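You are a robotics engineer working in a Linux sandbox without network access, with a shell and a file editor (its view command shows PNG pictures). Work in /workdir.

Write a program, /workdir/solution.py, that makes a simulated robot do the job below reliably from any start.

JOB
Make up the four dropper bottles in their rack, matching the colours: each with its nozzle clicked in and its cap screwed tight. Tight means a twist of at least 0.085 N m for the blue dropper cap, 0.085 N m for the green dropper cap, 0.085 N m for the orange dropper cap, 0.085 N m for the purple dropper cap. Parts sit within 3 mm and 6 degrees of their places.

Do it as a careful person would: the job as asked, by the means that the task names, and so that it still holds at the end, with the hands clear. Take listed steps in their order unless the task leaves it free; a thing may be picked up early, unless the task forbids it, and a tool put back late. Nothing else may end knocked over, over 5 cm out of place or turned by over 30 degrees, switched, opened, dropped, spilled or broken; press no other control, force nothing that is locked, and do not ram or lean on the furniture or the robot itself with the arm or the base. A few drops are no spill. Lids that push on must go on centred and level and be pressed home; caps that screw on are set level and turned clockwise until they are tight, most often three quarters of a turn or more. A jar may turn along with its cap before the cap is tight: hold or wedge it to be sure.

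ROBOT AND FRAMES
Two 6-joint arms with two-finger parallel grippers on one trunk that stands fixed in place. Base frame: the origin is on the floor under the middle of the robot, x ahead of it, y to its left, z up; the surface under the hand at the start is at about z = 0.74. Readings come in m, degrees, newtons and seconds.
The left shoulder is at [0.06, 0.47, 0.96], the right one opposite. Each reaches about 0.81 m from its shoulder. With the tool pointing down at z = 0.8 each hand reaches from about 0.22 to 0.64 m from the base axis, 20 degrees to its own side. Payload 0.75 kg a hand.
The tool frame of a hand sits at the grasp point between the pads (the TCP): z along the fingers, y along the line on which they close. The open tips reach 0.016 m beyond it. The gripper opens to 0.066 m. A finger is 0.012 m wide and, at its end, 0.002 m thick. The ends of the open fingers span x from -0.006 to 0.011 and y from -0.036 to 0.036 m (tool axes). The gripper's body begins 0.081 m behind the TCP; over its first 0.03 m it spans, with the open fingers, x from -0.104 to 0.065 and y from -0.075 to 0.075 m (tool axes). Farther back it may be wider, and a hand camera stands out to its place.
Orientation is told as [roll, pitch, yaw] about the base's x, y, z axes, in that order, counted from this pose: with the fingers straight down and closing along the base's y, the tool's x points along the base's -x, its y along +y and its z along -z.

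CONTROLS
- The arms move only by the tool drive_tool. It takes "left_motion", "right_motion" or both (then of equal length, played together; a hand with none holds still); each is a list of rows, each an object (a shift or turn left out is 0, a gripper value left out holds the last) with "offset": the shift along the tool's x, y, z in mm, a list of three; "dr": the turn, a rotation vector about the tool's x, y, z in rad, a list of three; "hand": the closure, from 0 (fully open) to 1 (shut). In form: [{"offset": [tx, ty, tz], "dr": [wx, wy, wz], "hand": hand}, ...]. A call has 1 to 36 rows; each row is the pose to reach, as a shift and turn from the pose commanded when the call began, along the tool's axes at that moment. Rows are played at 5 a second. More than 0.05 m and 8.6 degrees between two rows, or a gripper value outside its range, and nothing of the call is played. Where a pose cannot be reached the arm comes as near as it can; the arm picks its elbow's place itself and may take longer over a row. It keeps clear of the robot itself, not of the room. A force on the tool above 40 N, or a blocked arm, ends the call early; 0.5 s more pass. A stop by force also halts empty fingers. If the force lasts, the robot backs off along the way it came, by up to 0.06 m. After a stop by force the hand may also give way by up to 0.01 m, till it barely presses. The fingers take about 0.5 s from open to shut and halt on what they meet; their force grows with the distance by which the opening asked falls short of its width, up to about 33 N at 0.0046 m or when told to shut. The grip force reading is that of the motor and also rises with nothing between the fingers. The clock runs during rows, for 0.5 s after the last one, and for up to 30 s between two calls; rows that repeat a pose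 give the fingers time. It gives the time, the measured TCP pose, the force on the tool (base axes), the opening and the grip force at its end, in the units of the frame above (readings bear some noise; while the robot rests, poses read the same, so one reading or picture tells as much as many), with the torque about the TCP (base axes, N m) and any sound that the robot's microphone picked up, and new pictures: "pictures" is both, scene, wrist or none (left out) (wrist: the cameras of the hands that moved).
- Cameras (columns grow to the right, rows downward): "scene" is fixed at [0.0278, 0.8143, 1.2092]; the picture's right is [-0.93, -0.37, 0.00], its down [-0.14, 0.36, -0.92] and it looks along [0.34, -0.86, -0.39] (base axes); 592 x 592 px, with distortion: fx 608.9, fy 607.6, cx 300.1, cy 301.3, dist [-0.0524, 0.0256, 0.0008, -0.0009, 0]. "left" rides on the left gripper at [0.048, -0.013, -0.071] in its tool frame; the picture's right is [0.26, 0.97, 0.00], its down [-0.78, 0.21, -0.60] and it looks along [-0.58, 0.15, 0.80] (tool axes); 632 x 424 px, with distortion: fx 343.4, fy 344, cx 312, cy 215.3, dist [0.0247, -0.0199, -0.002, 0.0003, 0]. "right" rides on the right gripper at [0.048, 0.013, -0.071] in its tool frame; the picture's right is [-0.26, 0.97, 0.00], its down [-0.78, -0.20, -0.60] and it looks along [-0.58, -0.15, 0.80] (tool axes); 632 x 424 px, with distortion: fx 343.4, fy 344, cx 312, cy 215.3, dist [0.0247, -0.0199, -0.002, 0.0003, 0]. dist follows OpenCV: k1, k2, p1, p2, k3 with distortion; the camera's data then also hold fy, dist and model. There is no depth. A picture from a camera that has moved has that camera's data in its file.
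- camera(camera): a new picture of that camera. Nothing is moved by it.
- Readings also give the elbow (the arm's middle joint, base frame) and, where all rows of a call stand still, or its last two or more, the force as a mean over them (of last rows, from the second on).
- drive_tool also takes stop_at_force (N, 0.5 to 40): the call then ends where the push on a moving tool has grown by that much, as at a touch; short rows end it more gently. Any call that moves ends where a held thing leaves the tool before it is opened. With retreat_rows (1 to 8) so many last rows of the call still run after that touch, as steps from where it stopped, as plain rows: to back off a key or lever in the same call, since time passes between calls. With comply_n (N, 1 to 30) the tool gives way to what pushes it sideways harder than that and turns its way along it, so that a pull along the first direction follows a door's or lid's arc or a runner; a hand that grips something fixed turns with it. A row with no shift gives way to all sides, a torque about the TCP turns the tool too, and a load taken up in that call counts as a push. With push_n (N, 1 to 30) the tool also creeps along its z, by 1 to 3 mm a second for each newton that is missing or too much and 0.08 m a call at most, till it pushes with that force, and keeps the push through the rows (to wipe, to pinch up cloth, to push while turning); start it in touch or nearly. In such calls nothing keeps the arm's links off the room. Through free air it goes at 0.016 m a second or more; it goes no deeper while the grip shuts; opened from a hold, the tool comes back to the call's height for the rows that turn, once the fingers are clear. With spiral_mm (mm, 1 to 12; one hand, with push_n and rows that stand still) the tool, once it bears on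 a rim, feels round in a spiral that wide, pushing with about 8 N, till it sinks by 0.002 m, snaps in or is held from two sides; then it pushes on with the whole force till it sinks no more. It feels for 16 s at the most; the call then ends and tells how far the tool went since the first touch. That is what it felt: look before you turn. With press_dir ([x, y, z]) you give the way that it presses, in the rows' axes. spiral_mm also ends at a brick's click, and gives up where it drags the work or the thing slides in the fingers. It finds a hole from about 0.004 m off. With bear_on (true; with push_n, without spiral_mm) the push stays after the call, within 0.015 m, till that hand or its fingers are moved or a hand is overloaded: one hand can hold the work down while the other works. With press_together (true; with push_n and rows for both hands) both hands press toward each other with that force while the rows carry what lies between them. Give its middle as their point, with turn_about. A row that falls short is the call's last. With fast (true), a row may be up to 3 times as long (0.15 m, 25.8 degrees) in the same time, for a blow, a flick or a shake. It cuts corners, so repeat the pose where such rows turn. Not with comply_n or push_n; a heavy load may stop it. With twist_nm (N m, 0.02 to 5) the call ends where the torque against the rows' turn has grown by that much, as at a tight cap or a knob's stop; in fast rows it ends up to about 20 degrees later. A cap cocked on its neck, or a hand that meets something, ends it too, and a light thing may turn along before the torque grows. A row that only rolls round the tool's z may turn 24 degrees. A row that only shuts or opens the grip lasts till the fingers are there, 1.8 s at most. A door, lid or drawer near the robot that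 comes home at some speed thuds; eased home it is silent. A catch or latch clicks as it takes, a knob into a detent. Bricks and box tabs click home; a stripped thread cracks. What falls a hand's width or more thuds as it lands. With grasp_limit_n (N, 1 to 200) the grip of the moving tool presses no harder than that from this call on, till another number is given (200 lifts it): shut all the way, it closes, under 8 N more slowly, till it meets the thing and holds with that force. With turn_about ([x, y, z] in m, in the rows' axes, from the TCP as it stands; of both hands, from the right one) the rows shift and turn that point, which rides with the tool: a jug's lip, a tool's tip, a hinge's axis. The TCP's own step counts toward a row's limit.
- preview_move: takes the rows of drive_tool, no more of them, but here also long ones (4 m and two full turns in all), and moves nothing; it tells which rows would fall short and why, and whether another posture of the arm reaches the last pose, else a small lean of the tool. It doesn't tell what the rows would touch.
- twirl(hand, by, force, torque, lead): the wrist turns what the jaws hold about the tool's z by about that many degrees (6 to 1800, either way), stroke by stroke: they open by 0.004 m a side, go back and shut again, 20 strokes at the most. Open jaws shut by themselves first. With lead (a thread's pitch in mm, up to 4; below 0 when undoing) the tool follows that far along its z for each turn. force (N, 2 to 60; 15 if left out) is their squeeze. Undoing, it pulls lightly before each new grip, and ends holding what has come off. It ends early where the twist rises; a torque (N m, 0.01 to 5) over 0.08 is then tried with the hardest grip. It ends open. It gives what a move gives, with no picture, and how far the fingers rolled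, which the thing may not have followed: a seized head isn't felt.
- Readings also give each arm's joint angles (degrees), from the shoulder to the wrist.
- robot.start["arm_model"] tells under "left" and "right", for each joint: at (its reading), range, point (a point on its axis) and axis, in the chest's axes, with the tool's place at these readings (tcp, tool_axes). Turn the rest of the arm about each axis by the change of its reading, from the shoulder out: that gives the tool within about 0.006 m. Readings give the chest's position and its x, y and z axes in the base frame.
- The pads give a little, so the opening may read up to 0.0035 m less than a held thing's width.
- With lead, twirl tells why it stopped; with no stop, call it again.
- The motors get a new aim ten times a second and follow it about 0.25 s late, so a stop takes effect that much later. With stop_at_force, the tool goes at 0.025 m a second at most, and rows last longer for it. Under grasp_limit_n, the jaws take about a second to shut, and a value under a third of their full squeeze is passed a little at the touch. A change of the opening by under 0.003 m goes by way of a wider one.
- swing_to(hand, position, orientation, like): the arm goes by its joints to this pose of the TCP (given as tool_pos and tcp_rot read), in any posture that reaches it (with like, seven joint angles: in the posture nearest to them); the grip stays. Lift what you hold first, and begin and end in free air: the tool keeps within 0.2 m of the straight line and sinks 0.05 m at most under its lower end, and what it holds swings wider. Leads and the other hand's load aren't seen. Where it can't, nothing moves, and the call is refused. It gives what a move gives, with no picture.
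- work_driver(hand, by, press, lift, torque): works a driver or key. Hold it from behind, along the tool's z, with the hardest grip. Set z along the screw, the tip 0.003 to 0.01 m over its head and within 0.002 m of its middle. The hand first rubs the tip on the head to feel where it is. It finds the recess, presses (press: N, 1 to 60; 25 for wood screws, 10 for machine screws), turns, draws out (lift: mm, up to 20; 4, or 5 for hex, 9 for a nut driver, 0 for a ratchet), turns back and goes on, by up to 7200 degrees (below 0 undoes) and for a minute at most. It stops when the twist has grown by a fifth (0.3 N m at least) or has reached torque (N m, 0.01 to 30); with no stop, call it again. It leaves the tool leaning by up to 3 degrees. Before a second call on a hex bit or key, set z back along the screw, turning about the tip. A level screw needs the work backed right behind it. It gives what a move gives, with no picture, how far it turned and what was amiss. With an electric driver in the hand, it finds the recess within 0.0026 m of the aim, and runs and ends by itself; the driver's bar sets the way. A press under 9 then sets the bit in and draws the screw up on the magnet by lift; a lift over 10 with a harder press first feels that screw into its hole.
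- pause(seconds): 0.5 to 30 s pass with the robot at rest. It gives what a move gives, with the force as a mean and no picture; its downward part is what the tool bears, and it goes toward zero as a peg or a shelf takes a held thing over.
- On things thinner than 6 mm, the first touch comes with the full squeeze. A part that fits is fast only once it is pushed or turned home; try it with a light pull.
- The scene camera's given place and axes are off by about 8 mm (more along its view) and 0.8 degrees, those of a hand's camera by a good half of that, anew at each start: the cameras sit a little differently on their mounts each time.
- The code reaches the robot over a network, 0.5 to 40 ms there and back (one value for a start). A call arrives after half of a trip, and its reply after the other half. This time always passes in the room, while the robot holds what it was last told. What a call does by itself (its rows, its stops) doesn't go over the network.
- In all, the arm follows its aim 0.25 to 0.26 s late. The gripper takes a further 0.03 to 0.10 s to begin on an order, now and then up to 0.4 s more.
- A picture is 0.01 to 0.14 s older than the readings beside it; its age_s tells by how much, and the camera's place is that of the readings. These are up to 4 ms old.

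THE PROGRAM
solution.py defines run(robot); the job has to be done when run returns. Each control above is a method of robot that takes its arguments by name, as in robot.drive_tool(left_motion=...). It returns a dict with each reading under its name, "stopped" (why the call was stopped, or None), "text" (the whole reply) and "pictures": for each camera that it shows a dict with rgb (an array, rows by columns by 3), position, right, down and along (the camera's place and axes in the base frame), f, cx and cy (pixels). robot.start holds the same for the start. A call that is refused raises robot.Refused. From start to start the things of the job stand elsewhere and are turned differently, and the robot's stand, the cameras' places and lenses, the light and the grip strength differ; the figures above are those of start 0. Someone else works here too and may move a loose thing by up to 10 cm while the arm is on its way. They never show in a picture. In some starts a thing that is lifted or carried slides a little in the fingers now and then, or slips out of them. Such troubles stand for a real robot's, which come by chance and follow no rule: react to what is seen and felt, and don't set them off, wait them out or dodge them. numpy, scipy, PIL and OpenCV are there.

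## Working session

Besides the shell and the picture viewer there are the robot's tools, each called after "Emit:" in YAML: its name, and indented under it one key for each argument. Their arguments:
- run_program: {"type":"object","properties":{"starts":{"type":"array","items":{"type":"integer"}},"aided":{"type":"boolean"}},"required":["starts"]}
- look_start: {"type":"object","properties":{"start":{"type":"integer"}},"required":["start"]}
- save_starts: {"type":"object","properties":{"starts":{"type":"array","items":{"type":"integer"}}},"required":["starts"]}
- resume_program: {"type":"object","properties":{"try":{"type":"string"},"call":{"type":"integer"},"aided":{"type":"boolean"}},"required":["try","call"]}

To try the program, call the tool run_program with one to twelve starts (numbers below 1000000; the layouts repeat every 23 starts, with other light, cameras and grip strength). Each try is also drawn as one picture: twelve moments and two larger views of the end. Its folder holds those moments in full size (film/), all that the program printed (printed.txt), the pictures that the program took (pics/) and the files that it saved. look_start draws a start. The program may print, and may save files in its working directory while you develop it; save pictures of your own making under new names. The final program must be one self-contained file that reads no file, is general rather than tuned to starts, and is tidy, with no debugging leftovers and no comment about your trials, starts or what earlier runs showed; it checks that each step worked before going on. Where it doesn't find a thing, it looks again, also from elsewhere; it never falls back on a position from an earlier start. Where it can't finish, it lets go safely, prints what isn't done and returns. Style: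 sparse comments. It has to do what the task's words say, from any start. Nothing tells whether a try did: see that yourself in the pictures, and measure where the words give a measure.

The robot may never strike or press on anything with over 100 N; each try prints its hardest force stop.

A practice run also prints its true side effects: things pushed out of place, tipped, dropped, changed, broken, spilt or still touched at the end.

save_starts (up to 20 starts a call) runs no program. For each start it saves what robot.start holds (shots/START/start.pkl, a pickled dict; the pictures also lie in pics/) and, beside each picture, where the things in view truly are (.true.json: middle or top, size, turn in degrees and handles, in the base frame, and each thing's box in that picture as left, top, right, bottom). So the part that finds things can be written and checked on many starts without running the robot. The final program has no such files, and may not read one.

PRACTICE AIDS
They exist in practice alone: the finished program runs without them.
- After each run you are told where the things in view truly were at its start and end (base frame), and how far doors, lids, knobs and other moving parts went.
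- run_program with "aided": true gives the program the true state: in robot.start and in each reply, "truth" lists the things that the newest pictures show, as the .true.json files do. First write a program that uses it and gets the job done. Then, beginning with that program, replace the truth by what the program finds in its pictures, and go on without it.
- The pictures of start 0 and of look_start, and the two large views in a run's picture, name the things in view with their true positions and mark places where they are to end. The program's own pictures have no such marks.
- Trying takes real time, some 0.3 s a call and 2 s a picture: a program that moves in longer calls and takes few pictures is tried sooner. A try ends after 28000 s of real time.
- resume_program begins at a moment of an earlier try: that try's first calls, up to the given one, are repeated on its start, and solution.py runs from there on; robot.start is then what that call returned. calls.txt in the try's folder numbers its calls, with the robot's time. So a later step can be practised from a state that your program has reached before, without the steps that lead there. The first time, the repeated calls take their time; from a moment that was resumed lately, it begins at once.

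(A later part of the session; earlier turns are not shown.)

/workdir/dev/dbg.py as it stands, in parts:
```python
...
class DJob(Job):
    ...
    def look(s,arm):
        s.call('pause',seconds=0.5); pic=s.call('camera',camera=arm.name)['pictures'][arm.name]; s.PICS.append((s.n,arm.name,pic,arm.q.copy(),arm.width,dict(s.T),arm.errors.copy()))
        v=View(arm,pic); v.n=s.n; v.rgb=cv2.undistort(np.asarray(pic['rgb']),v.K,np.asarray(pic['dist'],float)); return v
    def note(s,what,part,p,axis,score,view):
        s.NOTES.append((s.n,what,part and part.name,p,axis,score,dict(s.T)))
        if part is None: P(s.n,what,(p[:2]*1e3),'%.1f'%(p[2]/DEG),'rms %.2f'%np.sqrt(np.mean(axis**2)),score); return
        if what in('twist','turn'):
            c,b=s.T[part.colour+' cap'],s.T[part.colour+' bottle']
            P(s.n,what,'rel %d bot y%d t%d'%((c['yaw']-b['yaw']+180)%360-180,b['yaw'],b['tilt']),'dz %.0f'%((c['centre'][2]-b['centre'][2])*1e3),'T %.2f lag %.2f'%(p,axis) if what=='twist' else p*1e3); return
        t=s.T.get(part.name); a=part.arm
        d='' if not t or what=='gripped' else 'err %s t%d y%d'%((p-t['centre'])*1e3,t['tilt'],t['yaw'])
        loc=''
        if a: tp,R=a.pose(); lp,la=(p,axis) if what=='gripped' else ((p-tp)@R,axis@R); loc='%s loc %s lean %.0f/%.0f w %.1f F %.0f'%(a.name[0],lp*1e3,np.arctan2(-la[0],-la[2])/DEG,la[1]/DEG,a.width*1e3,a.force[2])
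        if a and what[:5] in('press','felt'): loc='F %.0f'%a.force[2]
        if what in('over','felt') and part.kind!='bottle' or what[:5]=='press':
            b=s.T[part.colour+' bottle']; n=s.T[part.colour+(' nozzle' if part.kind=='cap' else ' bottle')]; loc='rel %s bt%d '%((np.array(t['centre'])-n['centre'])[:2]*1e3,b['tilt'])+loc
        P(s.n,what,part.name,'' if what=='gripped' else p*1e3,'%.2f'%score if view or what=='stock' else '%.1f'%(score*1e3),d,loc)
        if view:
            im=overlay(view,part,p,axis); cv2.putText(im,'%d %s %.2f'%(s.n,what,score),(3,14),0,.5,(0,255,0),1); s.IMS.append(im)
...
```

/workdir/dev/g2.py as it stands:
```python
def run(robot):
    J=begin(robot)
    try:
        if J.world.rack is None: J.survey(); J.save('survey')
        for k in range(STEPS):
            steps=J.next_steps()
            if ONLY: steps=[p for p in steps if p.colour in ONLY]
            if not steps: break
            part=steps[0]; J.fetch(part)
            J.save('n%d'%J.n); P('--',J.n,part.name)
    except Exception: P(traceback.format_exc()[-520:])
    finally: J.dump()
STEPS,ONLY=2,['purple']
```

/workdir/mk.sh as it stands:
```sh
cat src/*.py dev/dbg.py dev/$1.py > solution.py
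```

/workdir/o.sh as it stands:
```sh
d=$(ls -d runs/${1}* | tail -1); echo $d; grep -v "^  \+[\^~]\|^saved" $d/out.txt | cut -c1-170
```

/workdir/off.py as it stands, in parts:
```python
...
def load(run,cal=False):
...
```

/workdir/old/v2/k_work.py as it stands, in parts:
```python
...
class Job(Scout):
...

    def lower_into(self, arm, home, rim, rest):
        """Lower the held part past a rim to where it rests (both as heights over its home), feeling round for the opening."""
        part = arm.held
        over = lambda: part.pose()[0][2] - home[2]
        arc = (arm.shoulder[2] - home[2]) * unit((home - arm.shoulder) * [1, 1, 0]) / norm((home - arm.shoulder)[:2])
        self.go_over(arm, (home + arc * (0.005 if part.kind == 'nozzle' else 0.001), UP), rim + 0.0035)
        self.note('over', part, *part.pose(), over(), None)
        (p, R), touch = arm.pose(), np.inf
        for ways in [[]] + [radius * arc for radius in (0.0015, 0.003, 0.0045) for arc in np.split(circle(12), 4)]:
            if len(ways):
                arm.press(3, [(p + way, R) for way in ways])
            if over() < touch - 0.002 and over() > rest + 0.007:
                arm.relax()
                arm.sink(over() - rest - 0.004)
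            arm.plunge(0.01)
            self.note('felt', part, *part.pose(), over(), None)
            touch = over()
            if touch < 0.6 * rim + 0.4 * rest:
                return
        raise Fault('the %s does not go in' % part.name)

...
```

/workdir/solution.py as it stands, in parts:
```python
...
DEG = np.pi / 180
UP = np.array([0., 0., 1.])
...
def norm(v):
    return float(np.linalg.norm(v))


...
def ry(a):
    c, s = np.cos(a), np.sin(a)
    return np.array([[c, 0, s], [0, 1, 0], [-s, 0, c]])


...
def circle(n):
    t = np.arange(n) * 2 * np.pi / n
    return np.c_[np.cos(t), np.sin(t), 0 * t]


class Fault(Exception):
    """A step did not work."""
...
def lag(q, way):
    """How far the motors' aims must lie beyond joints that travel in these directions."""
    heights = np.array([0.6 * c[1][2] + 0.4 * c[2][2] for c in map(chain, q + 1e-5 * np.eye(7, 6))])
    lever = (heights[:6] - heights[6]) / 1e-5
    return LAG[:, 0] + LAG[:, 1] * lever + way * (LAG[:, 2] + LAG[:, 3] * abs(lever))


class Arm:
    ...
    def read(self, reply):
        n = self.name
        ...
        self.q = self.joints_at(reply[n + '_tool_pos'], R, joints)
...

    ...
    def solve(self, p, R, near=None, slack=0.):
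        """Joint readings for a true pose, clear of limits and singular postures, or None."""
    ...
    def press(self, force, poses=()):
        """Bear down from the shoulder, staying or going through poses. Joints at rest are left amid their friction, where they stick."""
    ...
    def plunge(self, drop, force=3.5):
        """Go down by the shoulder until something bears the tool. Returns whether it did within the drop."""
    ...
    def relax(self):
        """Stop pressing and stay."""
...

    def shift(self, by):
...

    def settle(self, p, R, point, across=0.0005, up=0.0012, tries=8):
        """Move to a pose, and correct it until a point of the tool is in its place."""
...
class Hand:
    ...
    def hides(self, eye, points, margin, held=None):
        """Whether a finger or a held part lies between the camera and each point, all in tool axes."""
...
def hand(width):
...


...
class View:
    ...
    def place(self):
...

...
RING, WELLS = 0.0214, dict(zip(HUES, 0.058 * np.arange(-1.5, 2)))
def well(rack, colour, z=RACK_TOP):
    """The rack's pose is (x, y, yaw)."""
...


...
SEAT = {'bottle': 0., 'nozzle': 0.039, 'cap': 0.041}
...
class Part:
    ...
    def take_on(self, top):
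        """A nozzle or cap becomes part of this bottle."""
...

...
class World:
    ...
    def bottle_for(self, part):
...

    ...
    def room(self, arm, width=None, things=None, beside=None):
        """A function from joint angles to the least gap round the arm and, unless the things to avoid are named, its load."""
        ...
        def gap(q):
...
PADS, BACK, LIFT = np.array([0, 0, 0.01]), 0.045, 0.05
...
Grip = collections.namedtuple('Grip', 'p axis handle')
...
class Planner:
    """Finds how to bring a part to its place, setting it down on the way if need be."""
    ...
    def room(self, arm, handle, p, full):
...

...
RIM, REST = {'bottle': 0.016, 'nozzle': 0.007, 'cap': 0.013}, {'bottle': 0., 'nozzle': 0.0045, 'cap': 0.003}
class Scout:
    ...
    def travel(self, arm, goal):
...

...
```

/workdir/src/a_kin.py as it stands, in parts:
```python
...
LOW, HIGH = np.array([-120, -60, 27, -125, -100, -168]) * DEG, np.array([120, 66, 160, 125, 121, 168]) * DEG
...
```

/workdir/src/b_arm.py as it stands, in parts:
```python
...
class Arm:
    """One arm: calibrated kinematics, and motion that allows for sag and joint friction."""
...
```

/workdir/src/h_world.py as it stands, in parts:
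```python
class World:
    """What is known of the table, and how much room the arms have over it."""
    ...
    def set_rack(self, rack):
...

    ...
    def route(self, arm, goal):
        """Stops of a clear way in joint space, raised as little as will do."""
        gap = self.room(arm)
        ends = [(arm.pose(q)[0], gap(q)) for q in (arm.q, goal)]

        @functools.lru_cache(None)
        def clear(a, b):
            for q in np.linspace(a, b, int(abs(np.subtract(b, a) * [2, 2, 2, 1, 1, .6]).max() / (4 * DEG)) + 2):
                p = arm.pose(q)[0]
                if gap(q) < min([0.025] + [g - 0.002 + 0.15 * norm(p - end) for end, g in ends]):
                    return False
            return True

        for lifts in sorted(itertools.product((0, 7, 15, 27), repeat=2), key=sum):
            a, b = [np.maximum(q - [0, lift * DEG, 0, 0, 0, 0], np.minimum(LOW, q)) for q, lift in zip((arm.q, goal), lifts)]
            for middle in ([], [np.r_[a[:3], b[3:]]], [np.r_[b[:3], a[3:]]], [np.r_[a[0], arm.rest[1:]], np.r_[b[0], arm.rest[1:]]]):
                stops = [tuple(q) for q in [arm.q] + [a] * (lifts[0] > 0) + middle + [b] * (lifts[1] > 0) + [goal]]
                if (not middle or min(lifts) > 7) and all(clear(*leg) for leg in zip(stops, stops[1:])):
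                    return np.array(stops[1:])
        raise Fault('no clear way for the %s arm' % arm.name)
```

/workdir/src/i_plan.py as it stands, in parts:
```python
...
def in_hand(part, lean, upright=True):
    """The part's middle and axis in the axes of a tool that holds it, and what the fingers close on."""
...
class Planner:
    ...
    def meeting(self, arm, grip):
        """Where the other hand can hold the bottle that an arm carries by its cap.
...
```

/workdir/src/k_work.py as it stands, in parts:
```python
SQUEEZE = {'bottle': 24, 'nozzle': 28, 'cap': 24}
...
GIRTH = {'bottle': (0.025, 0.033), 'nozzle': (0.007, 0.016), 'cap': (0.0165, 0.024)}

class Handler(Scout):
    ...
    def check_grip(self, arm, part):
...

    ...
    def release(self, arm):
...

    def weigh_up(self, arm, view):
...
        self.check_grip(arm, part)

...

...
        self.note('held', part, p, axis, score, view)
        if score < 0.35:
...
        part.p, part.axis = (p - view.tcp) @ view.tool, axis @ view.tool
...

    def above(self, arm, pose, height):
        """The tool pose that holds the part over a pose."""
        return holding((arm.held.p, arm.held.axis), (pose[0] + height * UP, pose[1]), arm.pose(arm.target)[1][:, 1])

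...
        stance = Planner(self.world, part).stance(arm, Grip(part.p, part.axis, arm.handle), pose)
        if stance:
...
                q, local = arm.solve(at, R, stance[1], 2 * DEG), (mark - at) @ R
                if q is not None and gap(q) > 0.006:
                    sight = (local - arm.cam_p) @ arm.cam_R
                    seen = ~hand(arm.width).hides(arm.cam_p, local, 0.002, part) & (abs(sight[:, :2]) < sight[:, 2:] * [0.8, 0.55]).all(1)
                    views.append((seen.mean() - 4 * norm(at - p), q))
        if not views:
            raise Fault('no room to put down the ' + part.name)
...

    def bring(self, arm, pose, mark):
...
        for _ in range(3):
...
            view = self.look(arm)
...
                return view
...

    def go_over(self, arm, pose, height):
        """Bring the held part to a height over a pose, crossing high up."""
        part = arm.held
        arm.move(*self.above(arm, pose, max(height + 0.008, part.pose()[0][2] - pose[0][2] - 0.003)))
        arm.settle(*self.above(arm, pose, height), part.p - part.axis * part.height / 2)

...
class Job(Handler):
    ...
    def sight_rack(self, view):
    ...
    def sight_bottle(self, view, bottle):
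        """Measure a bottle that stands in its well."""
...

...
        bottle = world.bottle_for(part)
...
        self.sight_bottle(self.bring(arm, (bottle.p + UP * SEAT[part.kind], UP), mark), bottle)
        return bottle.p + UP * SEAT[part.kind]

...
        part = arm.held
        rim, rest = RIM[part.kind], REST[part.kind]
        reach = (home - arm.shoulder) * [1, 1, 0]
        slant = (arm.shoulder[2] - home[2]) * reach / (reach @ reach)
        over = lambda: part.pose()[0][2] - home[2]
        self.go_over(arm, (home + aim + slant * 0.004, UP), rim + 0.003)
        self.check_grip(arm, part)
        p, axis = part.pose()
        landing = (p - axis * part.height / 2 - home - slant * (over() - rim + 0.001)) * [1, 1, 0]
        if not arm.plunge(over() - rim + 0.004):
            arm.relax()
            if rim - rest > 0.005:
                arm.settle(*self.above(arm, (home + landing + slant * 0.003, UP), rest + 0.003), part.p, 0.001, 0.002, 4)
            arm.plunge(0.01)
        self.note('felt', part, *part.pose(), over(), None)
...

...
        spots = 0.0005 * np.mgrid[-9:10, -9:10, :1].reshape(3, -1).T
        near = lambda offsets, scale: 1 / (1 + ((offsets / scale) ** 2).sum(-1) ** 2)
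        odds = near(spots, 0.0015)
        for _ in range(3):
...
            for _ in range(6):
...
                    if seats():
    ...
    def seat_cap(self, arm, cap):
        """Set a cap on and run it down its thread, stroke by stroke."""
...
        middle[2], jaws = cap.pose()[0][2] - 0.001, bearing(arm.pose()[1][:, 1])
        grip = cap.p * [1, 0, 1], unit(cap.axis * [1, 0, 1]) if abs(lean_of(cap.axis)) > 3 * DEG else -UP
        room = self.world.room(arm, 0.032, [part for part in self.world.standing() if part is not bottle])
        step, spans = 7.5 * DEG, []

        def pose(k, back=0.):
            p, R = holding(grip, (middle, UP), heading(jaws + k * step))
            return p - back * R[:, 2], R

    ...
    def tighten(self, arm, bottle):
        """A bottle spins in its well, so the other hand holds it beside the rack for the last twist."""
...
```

```bash
cd /workdir; sh o.sh
```

```text
runs/028_start4
347 hover purple cap [ 570.  -244.6  761.9] 0.90 err [ 2.   3.4 -0.1] t0 y-69 
357 gripped purple cap  0.0  r loc [-2.6  0.   7.2] lean 23/-0 w 21.3 F -1
362 held purple cap [464.4  -3.8 850.6] 0.68 err [0.4 4.2 0.6] t1 y-46 r loc [-1.4  0.4  6.1] lean 24/-0 w 21.3 F 3
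362 home purple bottle [463.9 -35.  780.1] 0.89 err [-0.1  3.   0.1] t0 y41 
369 over purple cap [464.2 -34.2 837.6] 16.5 err [-3.8 -1.2  0.6] t51 y-51 rel [12. 13.] bt10 r loc [-2.3  0.2  6.5] lean 24/-0 w 20.5 F -3
372 felt purple cap [463.5 -34.8 835.8] 14.6 err [-3.5 -0.8  0.8] t51 y-51 rel [12. 12.] bt11 F 8 defl [ 1.4  0.3 -0.2  0. ] push [0.4 0.3 0.  0.2]
376 over purple cap [465.2 -34.8 837.5] 16.4 err [-3.8 -0.8  0.5] t51 y-51 rel [11.  9.] bt7 r loc [-2.3  0.2  6.5] lean 24/-0 w 20.5 F 5
377 felt purple cap [465.9 -34.  837.3] 16.2 err [-3.1 -1.   0.3] t51 y-51 rel [10.  9.] bt7 F 8 defl [1.3 0.3 0.  0.6] push [0.4 0.3 0.  0.2]
380 over purple cap [464.5 -33.6 837.4] 16.2 err [-3.5 -0.6  0.4] t51 y-51 rel [10.  9.] bt7 r loc [-2.3  0.2  6.5] lean 24/-0 w 20.5 F 5
381 felt purple cap [464.7 -33.4 837.4] 16.2 err [-3.3 -1.4  0.4] t51 y-51 rel [10. 10.] bt7 F 8 defl [1.4 0.3 0.  0.3] push [0.4 0.3 0.  0.2]
385 over purple cap [463.4 -35.3 837.7] 16.6 err [-3.6 -1.3  0.7] t51 y-51 rel [ 9. 11.] bt9 r loc [-2.3  0.2  6.5] lean 24/-0 w 20.5 F 4
386 felt purple cap [463.5 -35.3 837.7] 16.6 err [-3.5 -1.3  0.7] t51 y-51 rel [ 9. 11.] bt9 F 8 defl [1.4 0.3 0.  0.2] push [0.4 0.3 0.  0.2]
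388 over purple cap [466.1 -33.7 837.3] 16.2 err [-3.9 -0.7  0.3] t51 y-51 rel [10. 10.] bt6 r loc [-2.3  0.2  6.5] lean 24/-0 w 20.5 F 6
389 felt purple cap [465.9 -33.5 837.3] 16.1 err [-3.1 -0.5  0.3] t51 y-51 rel [10. 10.] bt6 F 5 defl [1.4 0.3 0.  0.2] push [0.4 0.3 0.  0.2]
397 over purple cap [463.1 -33.5 837.6] 16.4 err [-3.9 -0.5  0.6] t51 y-51 rel [ 9. 11.] bt8 r loc [-2.3  0.2  6.5] lean 24/-0 w 20.5 F 6
398 felt purple cap [463.2 -33.4 837.6] 16.4 err [-3.8 -1.4  0.6] t51 y-51 rel [ 9. 11.] bt8 F 8 defl [ 1.4  0.3 -0.1  0.2] push [0.4 0.3 0.  0.2]
405 over purple cap [464.4 -35.9 837.5] 16.4 err [-3.6 -0.9  0.5] t52 y-50 rel [10. 10.] bt9 r loc [-2.3  0.2  6.5] lean 24/-0 w 20.5 F 6
406 felt purple cap [464.6 -35.9 837.5] 16.4 err [-3.4 -0.9  0.5] t52 y-50 rel [10. 10.] bt9 F 7 defl [1.4 0.2 0.2 0.4] push [0.4 0.3 0.  0.2]
416 over purple cap [464.5 -31.8 837.2] 16.0 err [-3.5 -0.8  0.2] t51 y-49 rel [ 8. 11.] bt6 r loc [-2.3  0.2  6.5] lean 24/-0 w 20.5 F 4
417 felt purple cap [464.5 -31.8 837.2] 16.0 err [-3.5 -0.8  0.2] t51 y-49 rel [ 8. 11.] bt6 F 8 defl [1.4 0.3 0.  0.2] push [0.4 0.3 0.  0.2]
427 over purple cap [466.4 -34.6 837.1] 16.0 err [-3.6 -0.6  0.1] t51 y-49 rel [10. 10.] bt7 r loc [-2.3  0.2  6.5] lean 24/-0 w 20.5 F 7
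428 felt purple cap [466.4 -34.6 837.2] 16.1 err [-3.6 -0.6  0.2] t51 y-49 rel [10. 10.] bt6 F 7 defl [ 1.4  0.3 -0.   0.2] push [ 0.4  0.3 -0.   0.2]
432 over purple cap [465.9 -36.5 837.9] 16.7 err [-3.1 -0.5  0.9] t51 y-49 rel [11.  8.] bt9 r loc [-2.3  0.2  6.5] lean 24/-0 w 20.5 F 4
433 felt purple cap [466.  -36.4 837.8] 16.6 err [-4.  -1.4  0.8] t51 y-49 rel [12.  9.] bt8 F 7 defl [ 1.3  0.3 -0.   0.2] push [ 0.4  0.3 -0.   0.2]
439 over purple cap [462.  -34.7 837.6] 16.5 err [-3.  -0.7  0.6] t52 y-49 rel [ 8. 12.] bt9 r loc [-2.3  0.2  6.5] lean 24/-0 w 20.5 F 7
440 felt purple cap [462.2 -34.6 837.6] 16.5 err [-3.8 -0.6  0.6] t52 y-49 rel [ 8. 11.] bt9 F 8 defl [ 1.3  0.4 -0.   0.2] push [0.4 0.3 0.  0.2]
444 over purple cap [465.7 -32.1 837. ] 15.9 err [-3.3 -1.1  1. ] t51 y-49 rel [ 9. 10.] bt5 r loc [-2.3  0.2  6.5] lean 24/-0 w 20.5 F 5
445 felt purple cap [465.8 -31.9 836.9] 15.8 err [-3.2 -0.9  0.9] t51 y-49 rel [ 9. 10.] bt5 F 8 defl [ 1.3  0.4 -0.   0.2] push [ 0.4  0.3 -0.   0.2]
451 over purple cap [463.4 -32.6 837.3] 16.2 err [-3.6 -1.6  0.3] t51 y-49 rel [ 8. 12.] bt7 r loc [-2.3  0.2  6.5] lean 24/-0 w 20.5 F 6
452 felt purple cap [463.  -32.2 837.3] 16.2 err [-4.  -1.2  0.3] t51 y-49 rel [ 8. 11.] bt7 F 6 defl [1.4 0.3 0.  0.2] push [ 0.4  0.3 -0.   0.2]
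456 over purple cap [462.9 -36.8 837.7] 16.6 err [-3.1 -1.8  0.7] t50 y-49 rel [ 7. 12.] bt10 r loc [-2.3  0.2  6.5] lean 24/-0 w 20.5 F 6
457 felt purple cap [463.6 -35.9 837.7] 16.6 err [-3.4 -0.9  0.7] t50 y-49 rel [ 8. 11.] bt9 F 7 defl [ 1.3  0.3 -0.   0.5] push [ 0.4  0.3 -0.   0.2]
461 over purple cap [467.3 -35.3 837.3] 16.2 err [-3.7 -1.3  0.3] t51 y-48 rel [ 9. 11.] bt7 r loc [-2.3  0.2  6.5] lean 24/-0 w 20.5 F 5
462 felt purple cap [467.5 -35.1 837.3] 16.1 err [-3.5 -1.1  0.3] t51 y-48 rel [ 9. 10.] bt7 F 7 defl [ 1.4  0.3 -0.   0.3] push [ 0.4  0.3 -0.   0.2]
472 over purple cap [461.2 -32.3 837.3] 16.1 err [-3.8 -1.3  0.3] t51 y-48 rel [ 7. 13.] bt9 r loc [-2.3  0.2  6.5] lean 24/-0 w 20.5 F 4
473 felt purple cap [461.6 -31.9 837.3] 16.1 err [-3.4 -0.9  0.3] t51 y-48 rel [ 7. 13.] bt8 F 7 defl [1.3 0.5 0.2 0.1] push [ 0.4  0.3 -0.   0.2]
477 over purple cap [467.6 -32.8 837. ] 15.9 err [-3.4 -0.8 -0. ] t51 y-48 rel [ 8. 11.] bt5 r loc [-2.3  0.2  6.5] lean 24/-0 w 20.5 F 5
478 felt purple cap [467.7 -32.8 836.9] 15.8 err [-3.3 -0.8 -0.1] t51 y-48 rel [ 8. 11.] bt5 F 9 defl [ 1.4  0.3 -0.   0.2] push [ 0.4  0.3 -0.   0.2]
482 over purple cap [464.4 -37.6 837.8] 16.6 err [-3.6 -0.6  0.8] t51 y-47 rel [10. 10.] bt10 r loc [-2.3  0.2  6.5] lean 24/-0 w 20.5 F 6
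483 felt purple cap [464.6 -37.7 837.8] 16.6 err [-3.4 -0.7  0.8] t51 y-47 rel [10. 10.] bt10 F 8 defl [1.4 0.3 0.1 0.2] push [ 0.4  0.3 -0.   0.2]
olution.py", line 1708, in run
    part=steps[0]; J.fetch(part)
  File "solution.py", line 1621, in fetch
    getattr(self, 'seat_' + part.kind)(arm, part)
  File "solution.py", line 1531, in seat_cap
    middle = self.lower_into(arm, self.bring_to_bottle(arm, cap, [0.035, 0.05]), 0.007)
  File "solution.py", line 1492, in lower_into
    raise Fault('the %s does not go in' % part.name)
<run_path>.Fault: the purple cap does not go in

calls 483 pics 2 clock 436 real 379 cpu 1
```

```bash
cd /workdir; python - <<'EOF'
s=open('src/k_work.py').read()
a=s.index("    def weigh_up("); b=s.index("    def above(")
s=s[:a]+'''    def weigh_up(self, arm, view):
        """Measure how the held part sits in the fingers. Returns whether that is still much as it was."""
        part, before = arm.held, arm.held.axis
        self.check_grip(arm, part)

        def fit(turn, slide):
            p, axis = PADS + ry(turn) @ (part.p + slide * part.axis - PADS), ry(turn) @ part.axis
            return part.fit([view], view.tcp + view.tool @ p, view.tool @ axis, [.001, .0004, .001, .02, .04, .02], view.tool)

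        p, axis, score = fit(0, 0)
        if score < 0.6:
            other = max((fit(turn * DEG, slide) for turn in range(-90, 91, 15) for slide in (-0.006, 0, 0.006)), key=lambda f: f[2])
            if other[2] > score + 0.12:
                p, axis, score = other
        self.note('held', part, p, axis, score, view)
        if score < 0.35:
            raise Fault('the %s is not seen in the fingers' % part.name)
        part.p, part.axis = (p - view.tcp) @ view.tool, axis @ view.tool
        return part.axis @ before > np.cos(10 * DEG)

'''+s[b:]
a=s.index("    def bring("); b=s.index("    def go_over(")
s=s[:a]+'''    def viewpoint(self, arm, pose, mark):
        """Joint angles that hold the part a little over a pose, with the marked points in sight."""
        part, views = arm.held, []
        stance = Planner(self.world, part).stance(arm, Grip(part.p, part.axis, arm.handle), pose)
        if stance:
            (p, R), gap = arm.pose(stance[1]), self.world.room(arm)
            for up, back, aside in itertools.product((0, 0.01, 0.025, 0.04), (0, 0.012, 0.025, 0.04, 0.055), (0, -0.02, 0.02)):
                at = p + (CLEAR[part.kind] + up) * UP - back * np.cross(UP, R[:, 1]) + aside * R[:, 1]
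                q, local = arm.solve(at, R, stance[1], 2 * DEG), (mark - at) @ R
                if q is not None and gap(q) > 0.006:
                    sight = (local - arm.cam_p) @ arm.cam_R
                    seen = ~hand(arm.width).hides(arm.cam_p, local, 0.002, part) & (abs(sight[:, :2]) < sight[:, 2:] * [0.8, 0.55]).all(1)
                    views.append((seen.mean() - 4 * norm(at - p), q))
        if not views:
            raise Fault('no room to put down the ' + part.name)
        return max(views, key=lambda view: view[0])[1]

    def bring(self, arm, pose, mark):
        """Carry the held part to over a pose and see how it sits. Returns that view."""
        for _ in range(3):
            self.travel(arm, self.viewpoint(arm, pose, mark))
            view = self.look(arm)
            if self.weigh_up(arm, view):
                return view
        raise Fault('the %s keeps slipping' % arm.held.name)

'''+s[b:]
s=s.replace('''GIRTH = {''','''CLEAR = {'bottle': 0.028, 'nozzle': 0.025, 'cap': 0.038}
GIRTH = {''')
a=s.index("    def lower_into("); b=s.index("        middle[2], jaws = ")
s=s[:a]+'''    def approach(self, arm):
        """Carry the held part to over its place. Returns that place as seen from there."""
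        part, world = arm.held, self.world
        bottle = world.bottle_for(part)
        if part is bottle:
            self.sight_rack(self.bring(arm, (world.home(part), UP), well(world.rack, part.colour) + RING * circle(12)))
            return world.home(part)
        mark = np.vstack([bottle.p + UP * z + 0.008 * circle(8) for z in (0.034, 0.05 if bottle.top else 0.034)])
        self.sight_bottle(self.bring(arm, (bottle.p + UP * SEAT[part.kind], UP), mark), bottle)
        return bottle.p + UP * SEAT[part.kind]

    def touch_down(self, arm, home, aim):
        """Lower the held part at an offset from its place. Returns the offset that it came to, and its height over that place."""
        part = arm.held
        rim, rest = RIM[part.kind], REST[part.kind]
        reach = (home - arm.shoulder) * [1, 1, 0]
        slant = (arm.shoulder[2] - home[2]) * reach / (reach @ reach)
        over = lambda: part.pose()[0][2] - home[2]
        self.go_over(arm, (home + aim + slant * 0.004, UP), rim + 0.003)
        self.check_grip(arm, part)
        p, axis = part.pose()
        landing = (p - axis * part.height / 2 - home - slant * (over() - rim + 0.001)) * [1, 1, 0]
        if not arm.plunge(over() - rim + 0.004):
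            arm.relax()
            if rim - rest > 0.005:
                arm.settle(*self.above(arm, (home + landing + slant * 0.003, UP), rest + 0.003), part.p, 0.001, 0.002, 4)
            arm.plunge(0.01)
        self.note('felt', part, *part.pose(), over(), None)
        return landing, over()

    def insert(self, arm, below, seats=lambda: True):
        """Touch down where the opening most likely is, until the held part gets below a height and seats. Returns where."""
        spots = 0.0005 * np.mgrid[-9:10, -9:10, :1].reshape(3, -1).T
        near = lambda offsets, scale: 1 / (1 + ((offsets / scale) ** 2).sum(-1) ** 2)
        odds = near(spots, 0.0015)
        for _ in range(3):
            home, limit, odds = self.approach(arm), below, np.sqrt(odds * near(spots, 0.0015))
            for _ in range(6):
                landing, height = self.touch_down(arm, home, spots[np.argmax(near(spots[:, None] - spots, 0.0011) @ odds)])
                if height < limit:
                    if seats():
                        return home + landing
                    limit = height - 0.001
                odds *= 1 - 0.9 * near(spots - landing, 0.0011)
            arm.shift(0.03 * UP)
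        raise Fault('the %s does not go in' % arm.held.name)

    def seat_bottle(self, arm, bottle):
        if bottle.capped and not bottle.tight:
            self.tighten(arm, bottle)
        self.insert(arm, 0.007)
        self.release(arm)
        self.sight_bottle(self.look(arm), bottle)
        bottle.placed = True

    def seat_nozzle(self, arm, nozzle):
        bottle, self.sounds = self.world.bottle_for(nozzle), ''

        def clicks():
            for force in range(6, min(17 + 4 * nozzle.faults, 25), 2):
                if 'snap' not in self.sounds:
                    arm.press(force)
            self.note('press %d' % force, nozzle, *nozzle.pose(), nozzle.pose()[0][2] - bottle.p[2] - SEAT['nozzle'], None)
            return 'snap' in self.sounds

        try:
            self.insert(arm, 0.01, clicks)
        finally:
            if 'snap' in self.sounds:
                bottle.take_on(nozzle)
        self.release(arm)
        self.sight_bottle(self.look(arm), bottle)

    def seat_cap(self, arm, cap):
        """Set a cap on and run it down its thread, stroke by stroke."""
        bottle, middle = self.world.bottle_for(cap), self.insert(arm, 0.007)
'''+s[b:]
open('src/k_work.py','w').write(s)
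s=open('dev/dbg.py').read()
s=s.replace("""loc='F %.0f defl %s push %s'%(a.force[2],((a.aim-a.q-lag(a.q,0))/DEG)[1:5],(a.push/DEG)[1:5])""","""loc='F %.0f'%a.force[2]""")
open('dev/dbg.py','w').write(s)
EOF
sh mk.sh g2; python -c "import ast;ast.parse(open('solution.py').read())"
```

```text
(no output)
```

Emit:
resume_program:
  try: "022_start4"
  call: 342
  aided: true

```text
start 4: the program ran to its end; ended at 401 s after 73 calls; force stops 0; side effects: drop cap purple is still touched; picture: runs/029_start4/film.png
truly, at the start (base frame, m): dropper rack middle [0.463, 0.049, 0.751], turned -90.0 degrees; blue dropper bottle middle [0.388, 0.194, 0.774], turned -1.0 degrees; green dropper bottle middle [0.545, 0.198, 0.774], turned 35.0 degrees; orange dropper bottle middle [0.446, 0.514, 0.774], turned 62.0 degrees; purple dropper bottle middle [0.307, 0.2, 0.774], turned -166.0 degrees; blue dropper nozzle middle [0.577, 0.024, 0.752], turned -136.0 degrees; blue dropper cap middle [0.462, -0.259, 0.762], turned 116.0 degrees; green dropper nozzle middle [0.34, -0.073, 0.752], turned 56.0 degrees; green dropper cap middle [0.365, 0.081, 0.758], turned 152.0 degrees; orange dropper nozzle middle [0.597, 0.103, 0.752], turned 156.0 degrees; orange dropper cap middle [0.448, -0.116, 0.758], turned -164.0 degrees; purple dropper nozzle middle [0.6, -0.073, 0.752], turned -139.0 degrees; purple dropper cap middle [0.568, -0.248, 0.762], turned -69.0 degrees; job tray middle [0.475, 0.347, 0.746], turned -90.0 degrees; job tray middle [0.485, -0.277, 0.748], turned -74.0 degrees
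truly, at the end (base frame, m): dropper rack middle [0.463, 0.049, 0.751], turned -90.0 degrees; orange dropper bottle middle [0.464, 0.02, 0.78], turned 8.0 degrees; purple dropper bottle middle [0.379, -0.103, 0.848], turned -2.0 degrees; blue dropper nozzle middle [0.577, 0.024, 0.752], turned -136.0 degrees; blue dropper cap middle [0.462, -0.259, 0.762], turned 116.0 degrees; green dropper cap middle [0.365, 0.081, 0.758], turned 152.0 degrees; orange dropper nozzle middle [0.464, 0.02, 0.819], turned 142.0 degrees; orange dropper cap middle [0.448, -0.116, 0.758], turned -164.0 degrees; purple dropper cap middle [0.379, -0.103, 0.889], turned -127.0 degrees; job tray middle [0.485, -0.277, 0.748], turned -74.0 degrees; leaflet middle [0.743, 0.065, 0.873], turned -89.0 degrees; job tray middle [0.475, 0.347, 0.746], turned -90.0 degrees
```

```bash
cd /workdir; sh o.sh
```

```text
runs/029_start4
347 hover purple cap [ 569.9 -244.1  761.8] 0.89 err [ 1.9  3.9 -0.2] t0 y-69 
352 gripped purple cap  0.0  r loc [-2.  -0.   4.1] lean 24/0 w 20.9 F 2
356 held purple cap [476.7 -47.9 861.9] 0.63 err [ 0.7  4.1 -0.1] t1 y-45 r loc [-2.2  0.2  3.9] lean 24/0 w 20.9 F -1
356 home purple bottle [464.1 -35.1 780.2] 0.80 err [0.1 2.9 0.2] t0 y41 
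365 felt purple cap [464.  -35.2 824.5] 3.4 err [1.  3.8 0.5] t2 y-46 rel [0. 0.] bt2 F 8
366 turn rel -112 bot y36 t1 dz 44 [464.6 -35.5 824.2]
367 turn rel -139 bot y33 t1 dz 44 [464.6 -35.5 824.2]
368 turn rel -160 bot y31 t1 dz 43 [464.  -35.8 823.7]
375 turn rel 177 bot y25 t1 dz 43 [463.1 -34.4 823.1]
376 turn rel 147 bot y24 t1 dz 43 [463.8 -35.3 822.9]
377 turn rel 119 bot y22 t1 dz 43 [464.1 -35.1 822.4]
378 turn rel 91 bot y20 t1 dz 43 [464.4 -35.3 822.3]
379 turn rel 64 bot y17 t1 dz 42 [464.4 -35.2 821.9]
380 turn rel 50 bot y16 t1 dz 42 [464.2 -36.1 821.6]
386 turn rel 25 bot y11 t1 dz 42 [463.2 -35.4 822.7]
387 turn rel -3 bot y9 t1 dz 42 [464.  -35.5 822.4]
388 turn rel -29 bot y5 t1 dz 42 [464.6 -34.8 822.1]
389 turn rel -57 bot y3 t1 dz 41 [464.7 -34.9 822. ]
390 turn rel -86 bot y1 t0 dz 41 [464.9 -35.6 821.5]
391 turn rel -100 bot y0 t1 dz 41 [464.4 -36.  821.4]
397 turn rel -125 bot y-4 t1 dz 41 [463.6 -35.7 821.3]
402 home purple bottle [463.9 -36.7 780.5] 0.74 err [-0.1  1.3  0.5] t0 y-4 
-- 402 purple cap
406 hover purple bottle [463.5 -35.5 781.4] 0.87 err [-0.5  2.5  1.4] t0 y-4 
410 gripped purple bottle  0.0  r loc [ 4.1 -0.  44.2] lean 6/0 w 21.0 F 5
414 held purple bottle [ 379.9 -100.6  849.2] 0.70 err [-0.1  2.4  1.2] t1 y-2 r loc [ 3.4  0.2 45.5] lean 6/0 w 21.0 F -2
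olution.py", line 1591, in join_in
    view = self.hover(arm, q)
  File "solution.py", line 1316, in hover
    self.travel(arm, arm.solve(p - BACK * R[:, 2], R, q, 4 * DEG))
  File "solution.py", line 1177, in travel
    for stop in self.world.route(arm, goal):
  File "solution.py", line 988, in route
    raise Fault('no clear way for the %s arm' % arm.name)
<run_path>.Fault: no clear way for the left arm

calls 415 pics 5 clock 401 real 230 cpu 2
```

```bash
cd /workdir; cat >> off.py <<'EOF'
def state(file):
    S=pickle.load(open(file,'rb')); job=types.SimpleNamespace(robot=types.SimpleNamespace(start=S['start'])); A=[Arm(job,'left'),Arm(job,'right')]; W=World(A)
    for a,d in zip(A,S['arms']): a.__dict__.update(d)
    for k,d in S['parts'].items():
        p=W.parts[k]; p.__dict__.update({x:y for x,y in d.items() if x in('p','axis','lost','placed','tight','faults')})
        if d.get('top'): p.top=W.parts[d['top'],k[1]]
    W.ground=S['ground']; W.set_rack(S['rack']); return W
EOF
cat > t38.py <<'EOF'
from off import *
W=state('runs/029_start4/n402.pkl'); L,R=W.arms; b=W.parts['bottle','purple']
g=in_hand(b,6); there,side,hold,tw=Planner(W,b).meeting(R,g)
R.q=there; R.width=.021; b.p,b.axis,b.arm,R.held=g.p,g.axis,R,b; L.width=.048
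print('there',there/DEG,R.pose()[0],'hold',hold/DEG,L.pose(hold)[0],L.pose(hold)[1][:,2],'L',L.q/DEG)
gap=W.room(L); p,Q=L.pose(hold)
for back in(0,.045,.08,.12,.16):
    q=L.solve(p-back*Q[:,2],Q,hold,4*DEG); print(back,None if q is None else (q/DEG,gap(q)))
q=L.solve(p-.045*Q[:,2],Q,hold,4*DEG)
for x in np.linspace(L.q,q,12): print(L.pose(x)[0],round(gap(x),3))
EOF
python t38.py
```

```text
there [48.67 26.1  85.46 -0.18 63.37 -0.24] [ 0.38 -0.1   0.9 ] hold [-61.05  52.84  91.5   -0.4  -54.99   1.25] [ 0.38 -0.1   0.85] [ 0.49 -0.87  0.  ] L [ 15.12 -25.53 110.41   0.31  92.22  -0.17]
0 (array([-61.05,  52.84,  91.5 ,  -0.4 , -54.99,   1.25]), np.float64(0.008249999999985245))
0.045 (array([-61.05,  48.47, 103.47,  -0.4 , -62.59,   1.25]), np.float64(0.018249999999558897))
0.08 (array([-61.04,  45.72, 111.95,  -0.39, -68.32,   1.26]), np.float64(0.03690029199863071))
0.12 (array([-61.04,  43.27, 120.98,  -0.39, -74.89,   1.26]), np.float64(0.036900291998630874))
0.16 (array([-61.03,  41.6 , 129.42,  -0.38, -81.66,   1.26]), np.float64(0.045999999999926655))
[0.28 0.53 1.08] 0.331
[0.35 0.51 1.06] 0.308
[0.42 0.48 1.04] 0.281
[0.47 0.43 1.01] 0.248
[0.51 0.37 0.99] 0.208
[0.54 0.3  0.97] 0.163
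[0.55 0.23 0.95] 0.119
[0.54 0.16 0.93] 0.074
[0.51 0.09 0.91] 0.044
[0.47 0.03 0.89] 0.029
[ 0.42 -0.02  0.87] 0.012
[ 0.36 -0.06  0.85] 0.018
```

```bash
cd /workdir; python - <<'EOF'
s=open('src/h_world.py').read()
a=s.index("        for lifts in sorted(")
s=s[:a]+'''        def exits(q):
            p, R = arm.pose(q)
            lifted = [(lift, np.maximum(q - [0, lift * DEG, 0, 0, 0, 0], np.minimum(LOW, q))) for lift in (0, 7, 15, 27)]
            back = arm.solve(p - 0.07 * R[:, 2], R, q, 4 * DEG)
            return lifted + [(10, back)] * (back is not None)

        for (i, a), (j, b) in sorted(itertools.product(exits(arm.q), exits(goal)), key=lambda pair: pair[0][0] + pair[1][0]):
            for middle in ([], [np.r_[a[:3], b[3:]]], [np.r_[b[:3], a[3:]]], [np.r_[a[0], arm.rest[1:]], np.r_[b[0], arm.rest[1:]]]):
                stops = [tuple(q) for q in [arm.q] + [a] * (i > 0) + middle + [b] * (j > 0) + [goal]]
                if (not middle or i + j > 17) and all(clear(*leg) for leg in zip(stops, stops[1:])):
                    return np.array(stops[1:])
        raise Fault('no clear way for the %s arm' % arm.name)
'''
s=s.replace('"""Stops of a clear way in joint space, raised as little as will do."""','"""Stops of a clear way in joint space, raised or drawn back as little as will do."""')
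open('src/h_world.py','w').write(s)
EOF
echo /workdir/runs/029_start4/n402.pkl > resume.txt; sed -i 's/^STEPS,ONLY=.*/STEPS,ONLY=1,["purple"]/' dev/g2.py; sh mk.sh g2
```

```text
(no output)
```

Emit:
resume_program:
  try: "029_start4"
  call: 402
  aided: true

```text
start 4: the program ran to its end; ended at 500 s after 106 calls; force stops 0; side effects: none; picture: runs/030_start4/film.png
truly, at the start (base frame, m): dropper rack middle [0.463, 0.049, 0.751], turned -90.0 degrees; blue dropper bottle middle [0.388, 0.194, 0.774], turned -1.0 degrees; green dropper bottle middle [0.545, 0.198, 0.774], turned 35.0 degrees; orange dropper bottle middle [0.446, 0.514, 0.774], turned 62.0 degrees; purple dropper bottle middle [0.307, 0.2, 0.774], turned -166.0 degrees; blue dropper nozzle middle [0.577, 0.024, 0.752], turned -136.0 degrees; blue dropper cap middle [0.462, -0.259, 0.762], turned 116.0 degrees; green dropper nozzle middle [0.34, -0.073, 0.752], turned 56.0 degrees; green dropper cap middle [0.365, 0.081, 0.758], turned 152.0 degrees; orange dropper nozzle middle [0.597, 0.103, 0.752], turned 156.0 degrees; orange dropper cap middle [0.448, -0.116, 0.758], turned -164.0 degrees; purple dropper nozzle middle [0.6, -0.073, 0.752], turned -139.0 degrees; purple dropper cap middle [0.568, -0.248, 0.762], turned -69.0 degrees; job tray middle [0.475, 0.347, 0.746], turned -90.0 degrees; job tray middle [0.485, -0.277, 0.748], turned -74.0 degrees
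truly, at the end (base frame, m): dropper rack middle [0.463, 0.049, 0.751], turned -90.0 degrees; green dropper bottle middle [0.465, 0.078, 0.78], turned 8.0 degrees; orange dropper bottle middle [0.464, 0.02, 0.78], turned 8.0 degrees; purple dropper bottle middle [0.464, -0.038, 0.78], turned -4.0 degrees; blue dropper nozzle middle [0.577, 0.024, 0.752], turned -136.0 degrees; blue dropper cap middle [0.462, -0.259, 0.762], turned 116.0 degrees; green dropper cap middle [0.365, 0.081, 0.758], turned 152.0 degrees; purple dropper cap middle [0.464, -0.038, 0.82], turned 179.0 degrees; job tray middle [0.485, -0.277, 0.748], turned -74.0 degrees; leaflet middle [0.743, 0.065, 0.873], turned -89.0 degrees; job tray middle [0.475, 0.347, 0.746], turned -90.0 degrees
```

```bash
cd /workdir; sh o.sh
```

```text
runs/030_start4
406 hover purple bottle [463.4 -35.3 781.4] 0.88 err [-0.6  2.7  1.4] t0 y-4 
412 gripped purple bottle  0.0  r loc [ 4.5  0.  43.8] lean 6/-0 w 21.0 F 6
416 held purple bottle [ 380.1 -100.1  849.4] 0.66 err [0.1 2.9 1.4] t1 y-1 r loc [ 3.   0.8 45.3] lean 6/-0 w 21.0 F -2
428 join purple bottle [ 380.5 -100.9  850.2] 0.50 err [1.5 2.1 0.2] t1 y-1 r loc [ 2.8 -0.8 46.5] lean 5/0 w 21.0 F -2
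432 gripped purple bottle  0.0  l loc [-0.7 -0.   4.5] lean 90/-0 w 28.5 F 7
438 join purple bottle [ 379.5 -101.9  851.7] 0.86 err [0.5 2.1 1.7] t0 y-1 l loc [-2.6 -1.3  4.3] lean 90/1 w 28.5 F 5
446 twist rel -130 bot y-1 t0 dz 40 T -0.07 lag 0.16
447 twist rel -136 bot y-1 t0 dz 41 T -0.06 lag 0.49
448 twist rel -142 bot y-1 t0 dz 41 T -0.02 lag 0.32
449 twist rel -148 bot y-1 t0 dz 41 T -0.00 lag 0.32
450 twist rel -154 bot y-1 t0 dz 41 T -0.08 lag 0.30
451 twist rel -159 bot y-1 t0 dz 41 T -0.09 lag 0.56
452 twist rel -165 bot y-1 t0 dz 40 T -0.17 lag 1.01
453 twist rel -171 bot y-1 t1 dz 40 T -0.13 lag 1.00
454 twist rel -177 bot y-1 t1 dz 40 T -0.23 lag 1.28
455 twist rel -177 bot y-1 t1 dz 40 T -0.20 lag 1.32
456 twist rel -177 bot y-1 t1 dz 40 T -0.22 lag 1.13
457 twist rel -176 bot y-2 t1 dz 41 T -0.25 lag 1.30
458 twist rel -176 bot y-2 t1 dz 41 T -0.27 lag 1.29
459 twist rel -176 bot y-2 t1 dz 41 T -0.23 lag 1.36
460 twist rel -177 bot y-2 t1 dz 41 T -0.30 lag 1.65
461 twist rel -176 bot y-3 t2 dz 41 T -0.27 lag 1.56
467 join purple bottle [ 378.9 -102.2  851.1] 0.74 err [0.9 2.8 1.1] t1 y-3 l loc [-2.2 -0.8  3.8] lean 88/1 w 28.6 F 2
471 gripped purple bottle  0.0  r loc [ 3.1  0.  45.4] lean 6/-0 w 21.1 F 4
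486 held purple bottle [449.6 -20.9 816.2] 0.63 err [-0.4  3.1  0.2] t1 y-4 r loc [ 3.4  0.8 46.8] lean 7/-0 w 21.1 F -0
486 rack [463.4  51.7] -89.5 rms 0.23 [0, 0, 10, 19]
503 felt purple bottle [465.  -33.9 779.2] -0.8 err [ 1.   4.1 -0.8] t1 y-4 F 10
508 home purple bottle [463.7 -35.5 779.7] 0.91 err [-0.3  2.5 -0.3] t0 y-4 
-- 508 purple bottle
calls 508 pics 7 clock 0 real 243 cpu 2
```

```bash
cd /workdir; cat ims.py; python ims.py 030:-24 && echo ok
```

```text
import sys,pickle,glob
from mont import mont
ims=[]
for a in sys.argv[1:]:
    r,*k=a.split(':'); I=pickle.load(open(glob.glob('runs/%s*/ims.pkl'%r)[0],'rb'))
    ims+=I[int(k[0] or 0):int(k[1]) if len(k)>1 and k[1] else None] if k else I
mont(ims,'v/m.png',min(6,len(ims)))
ok
```

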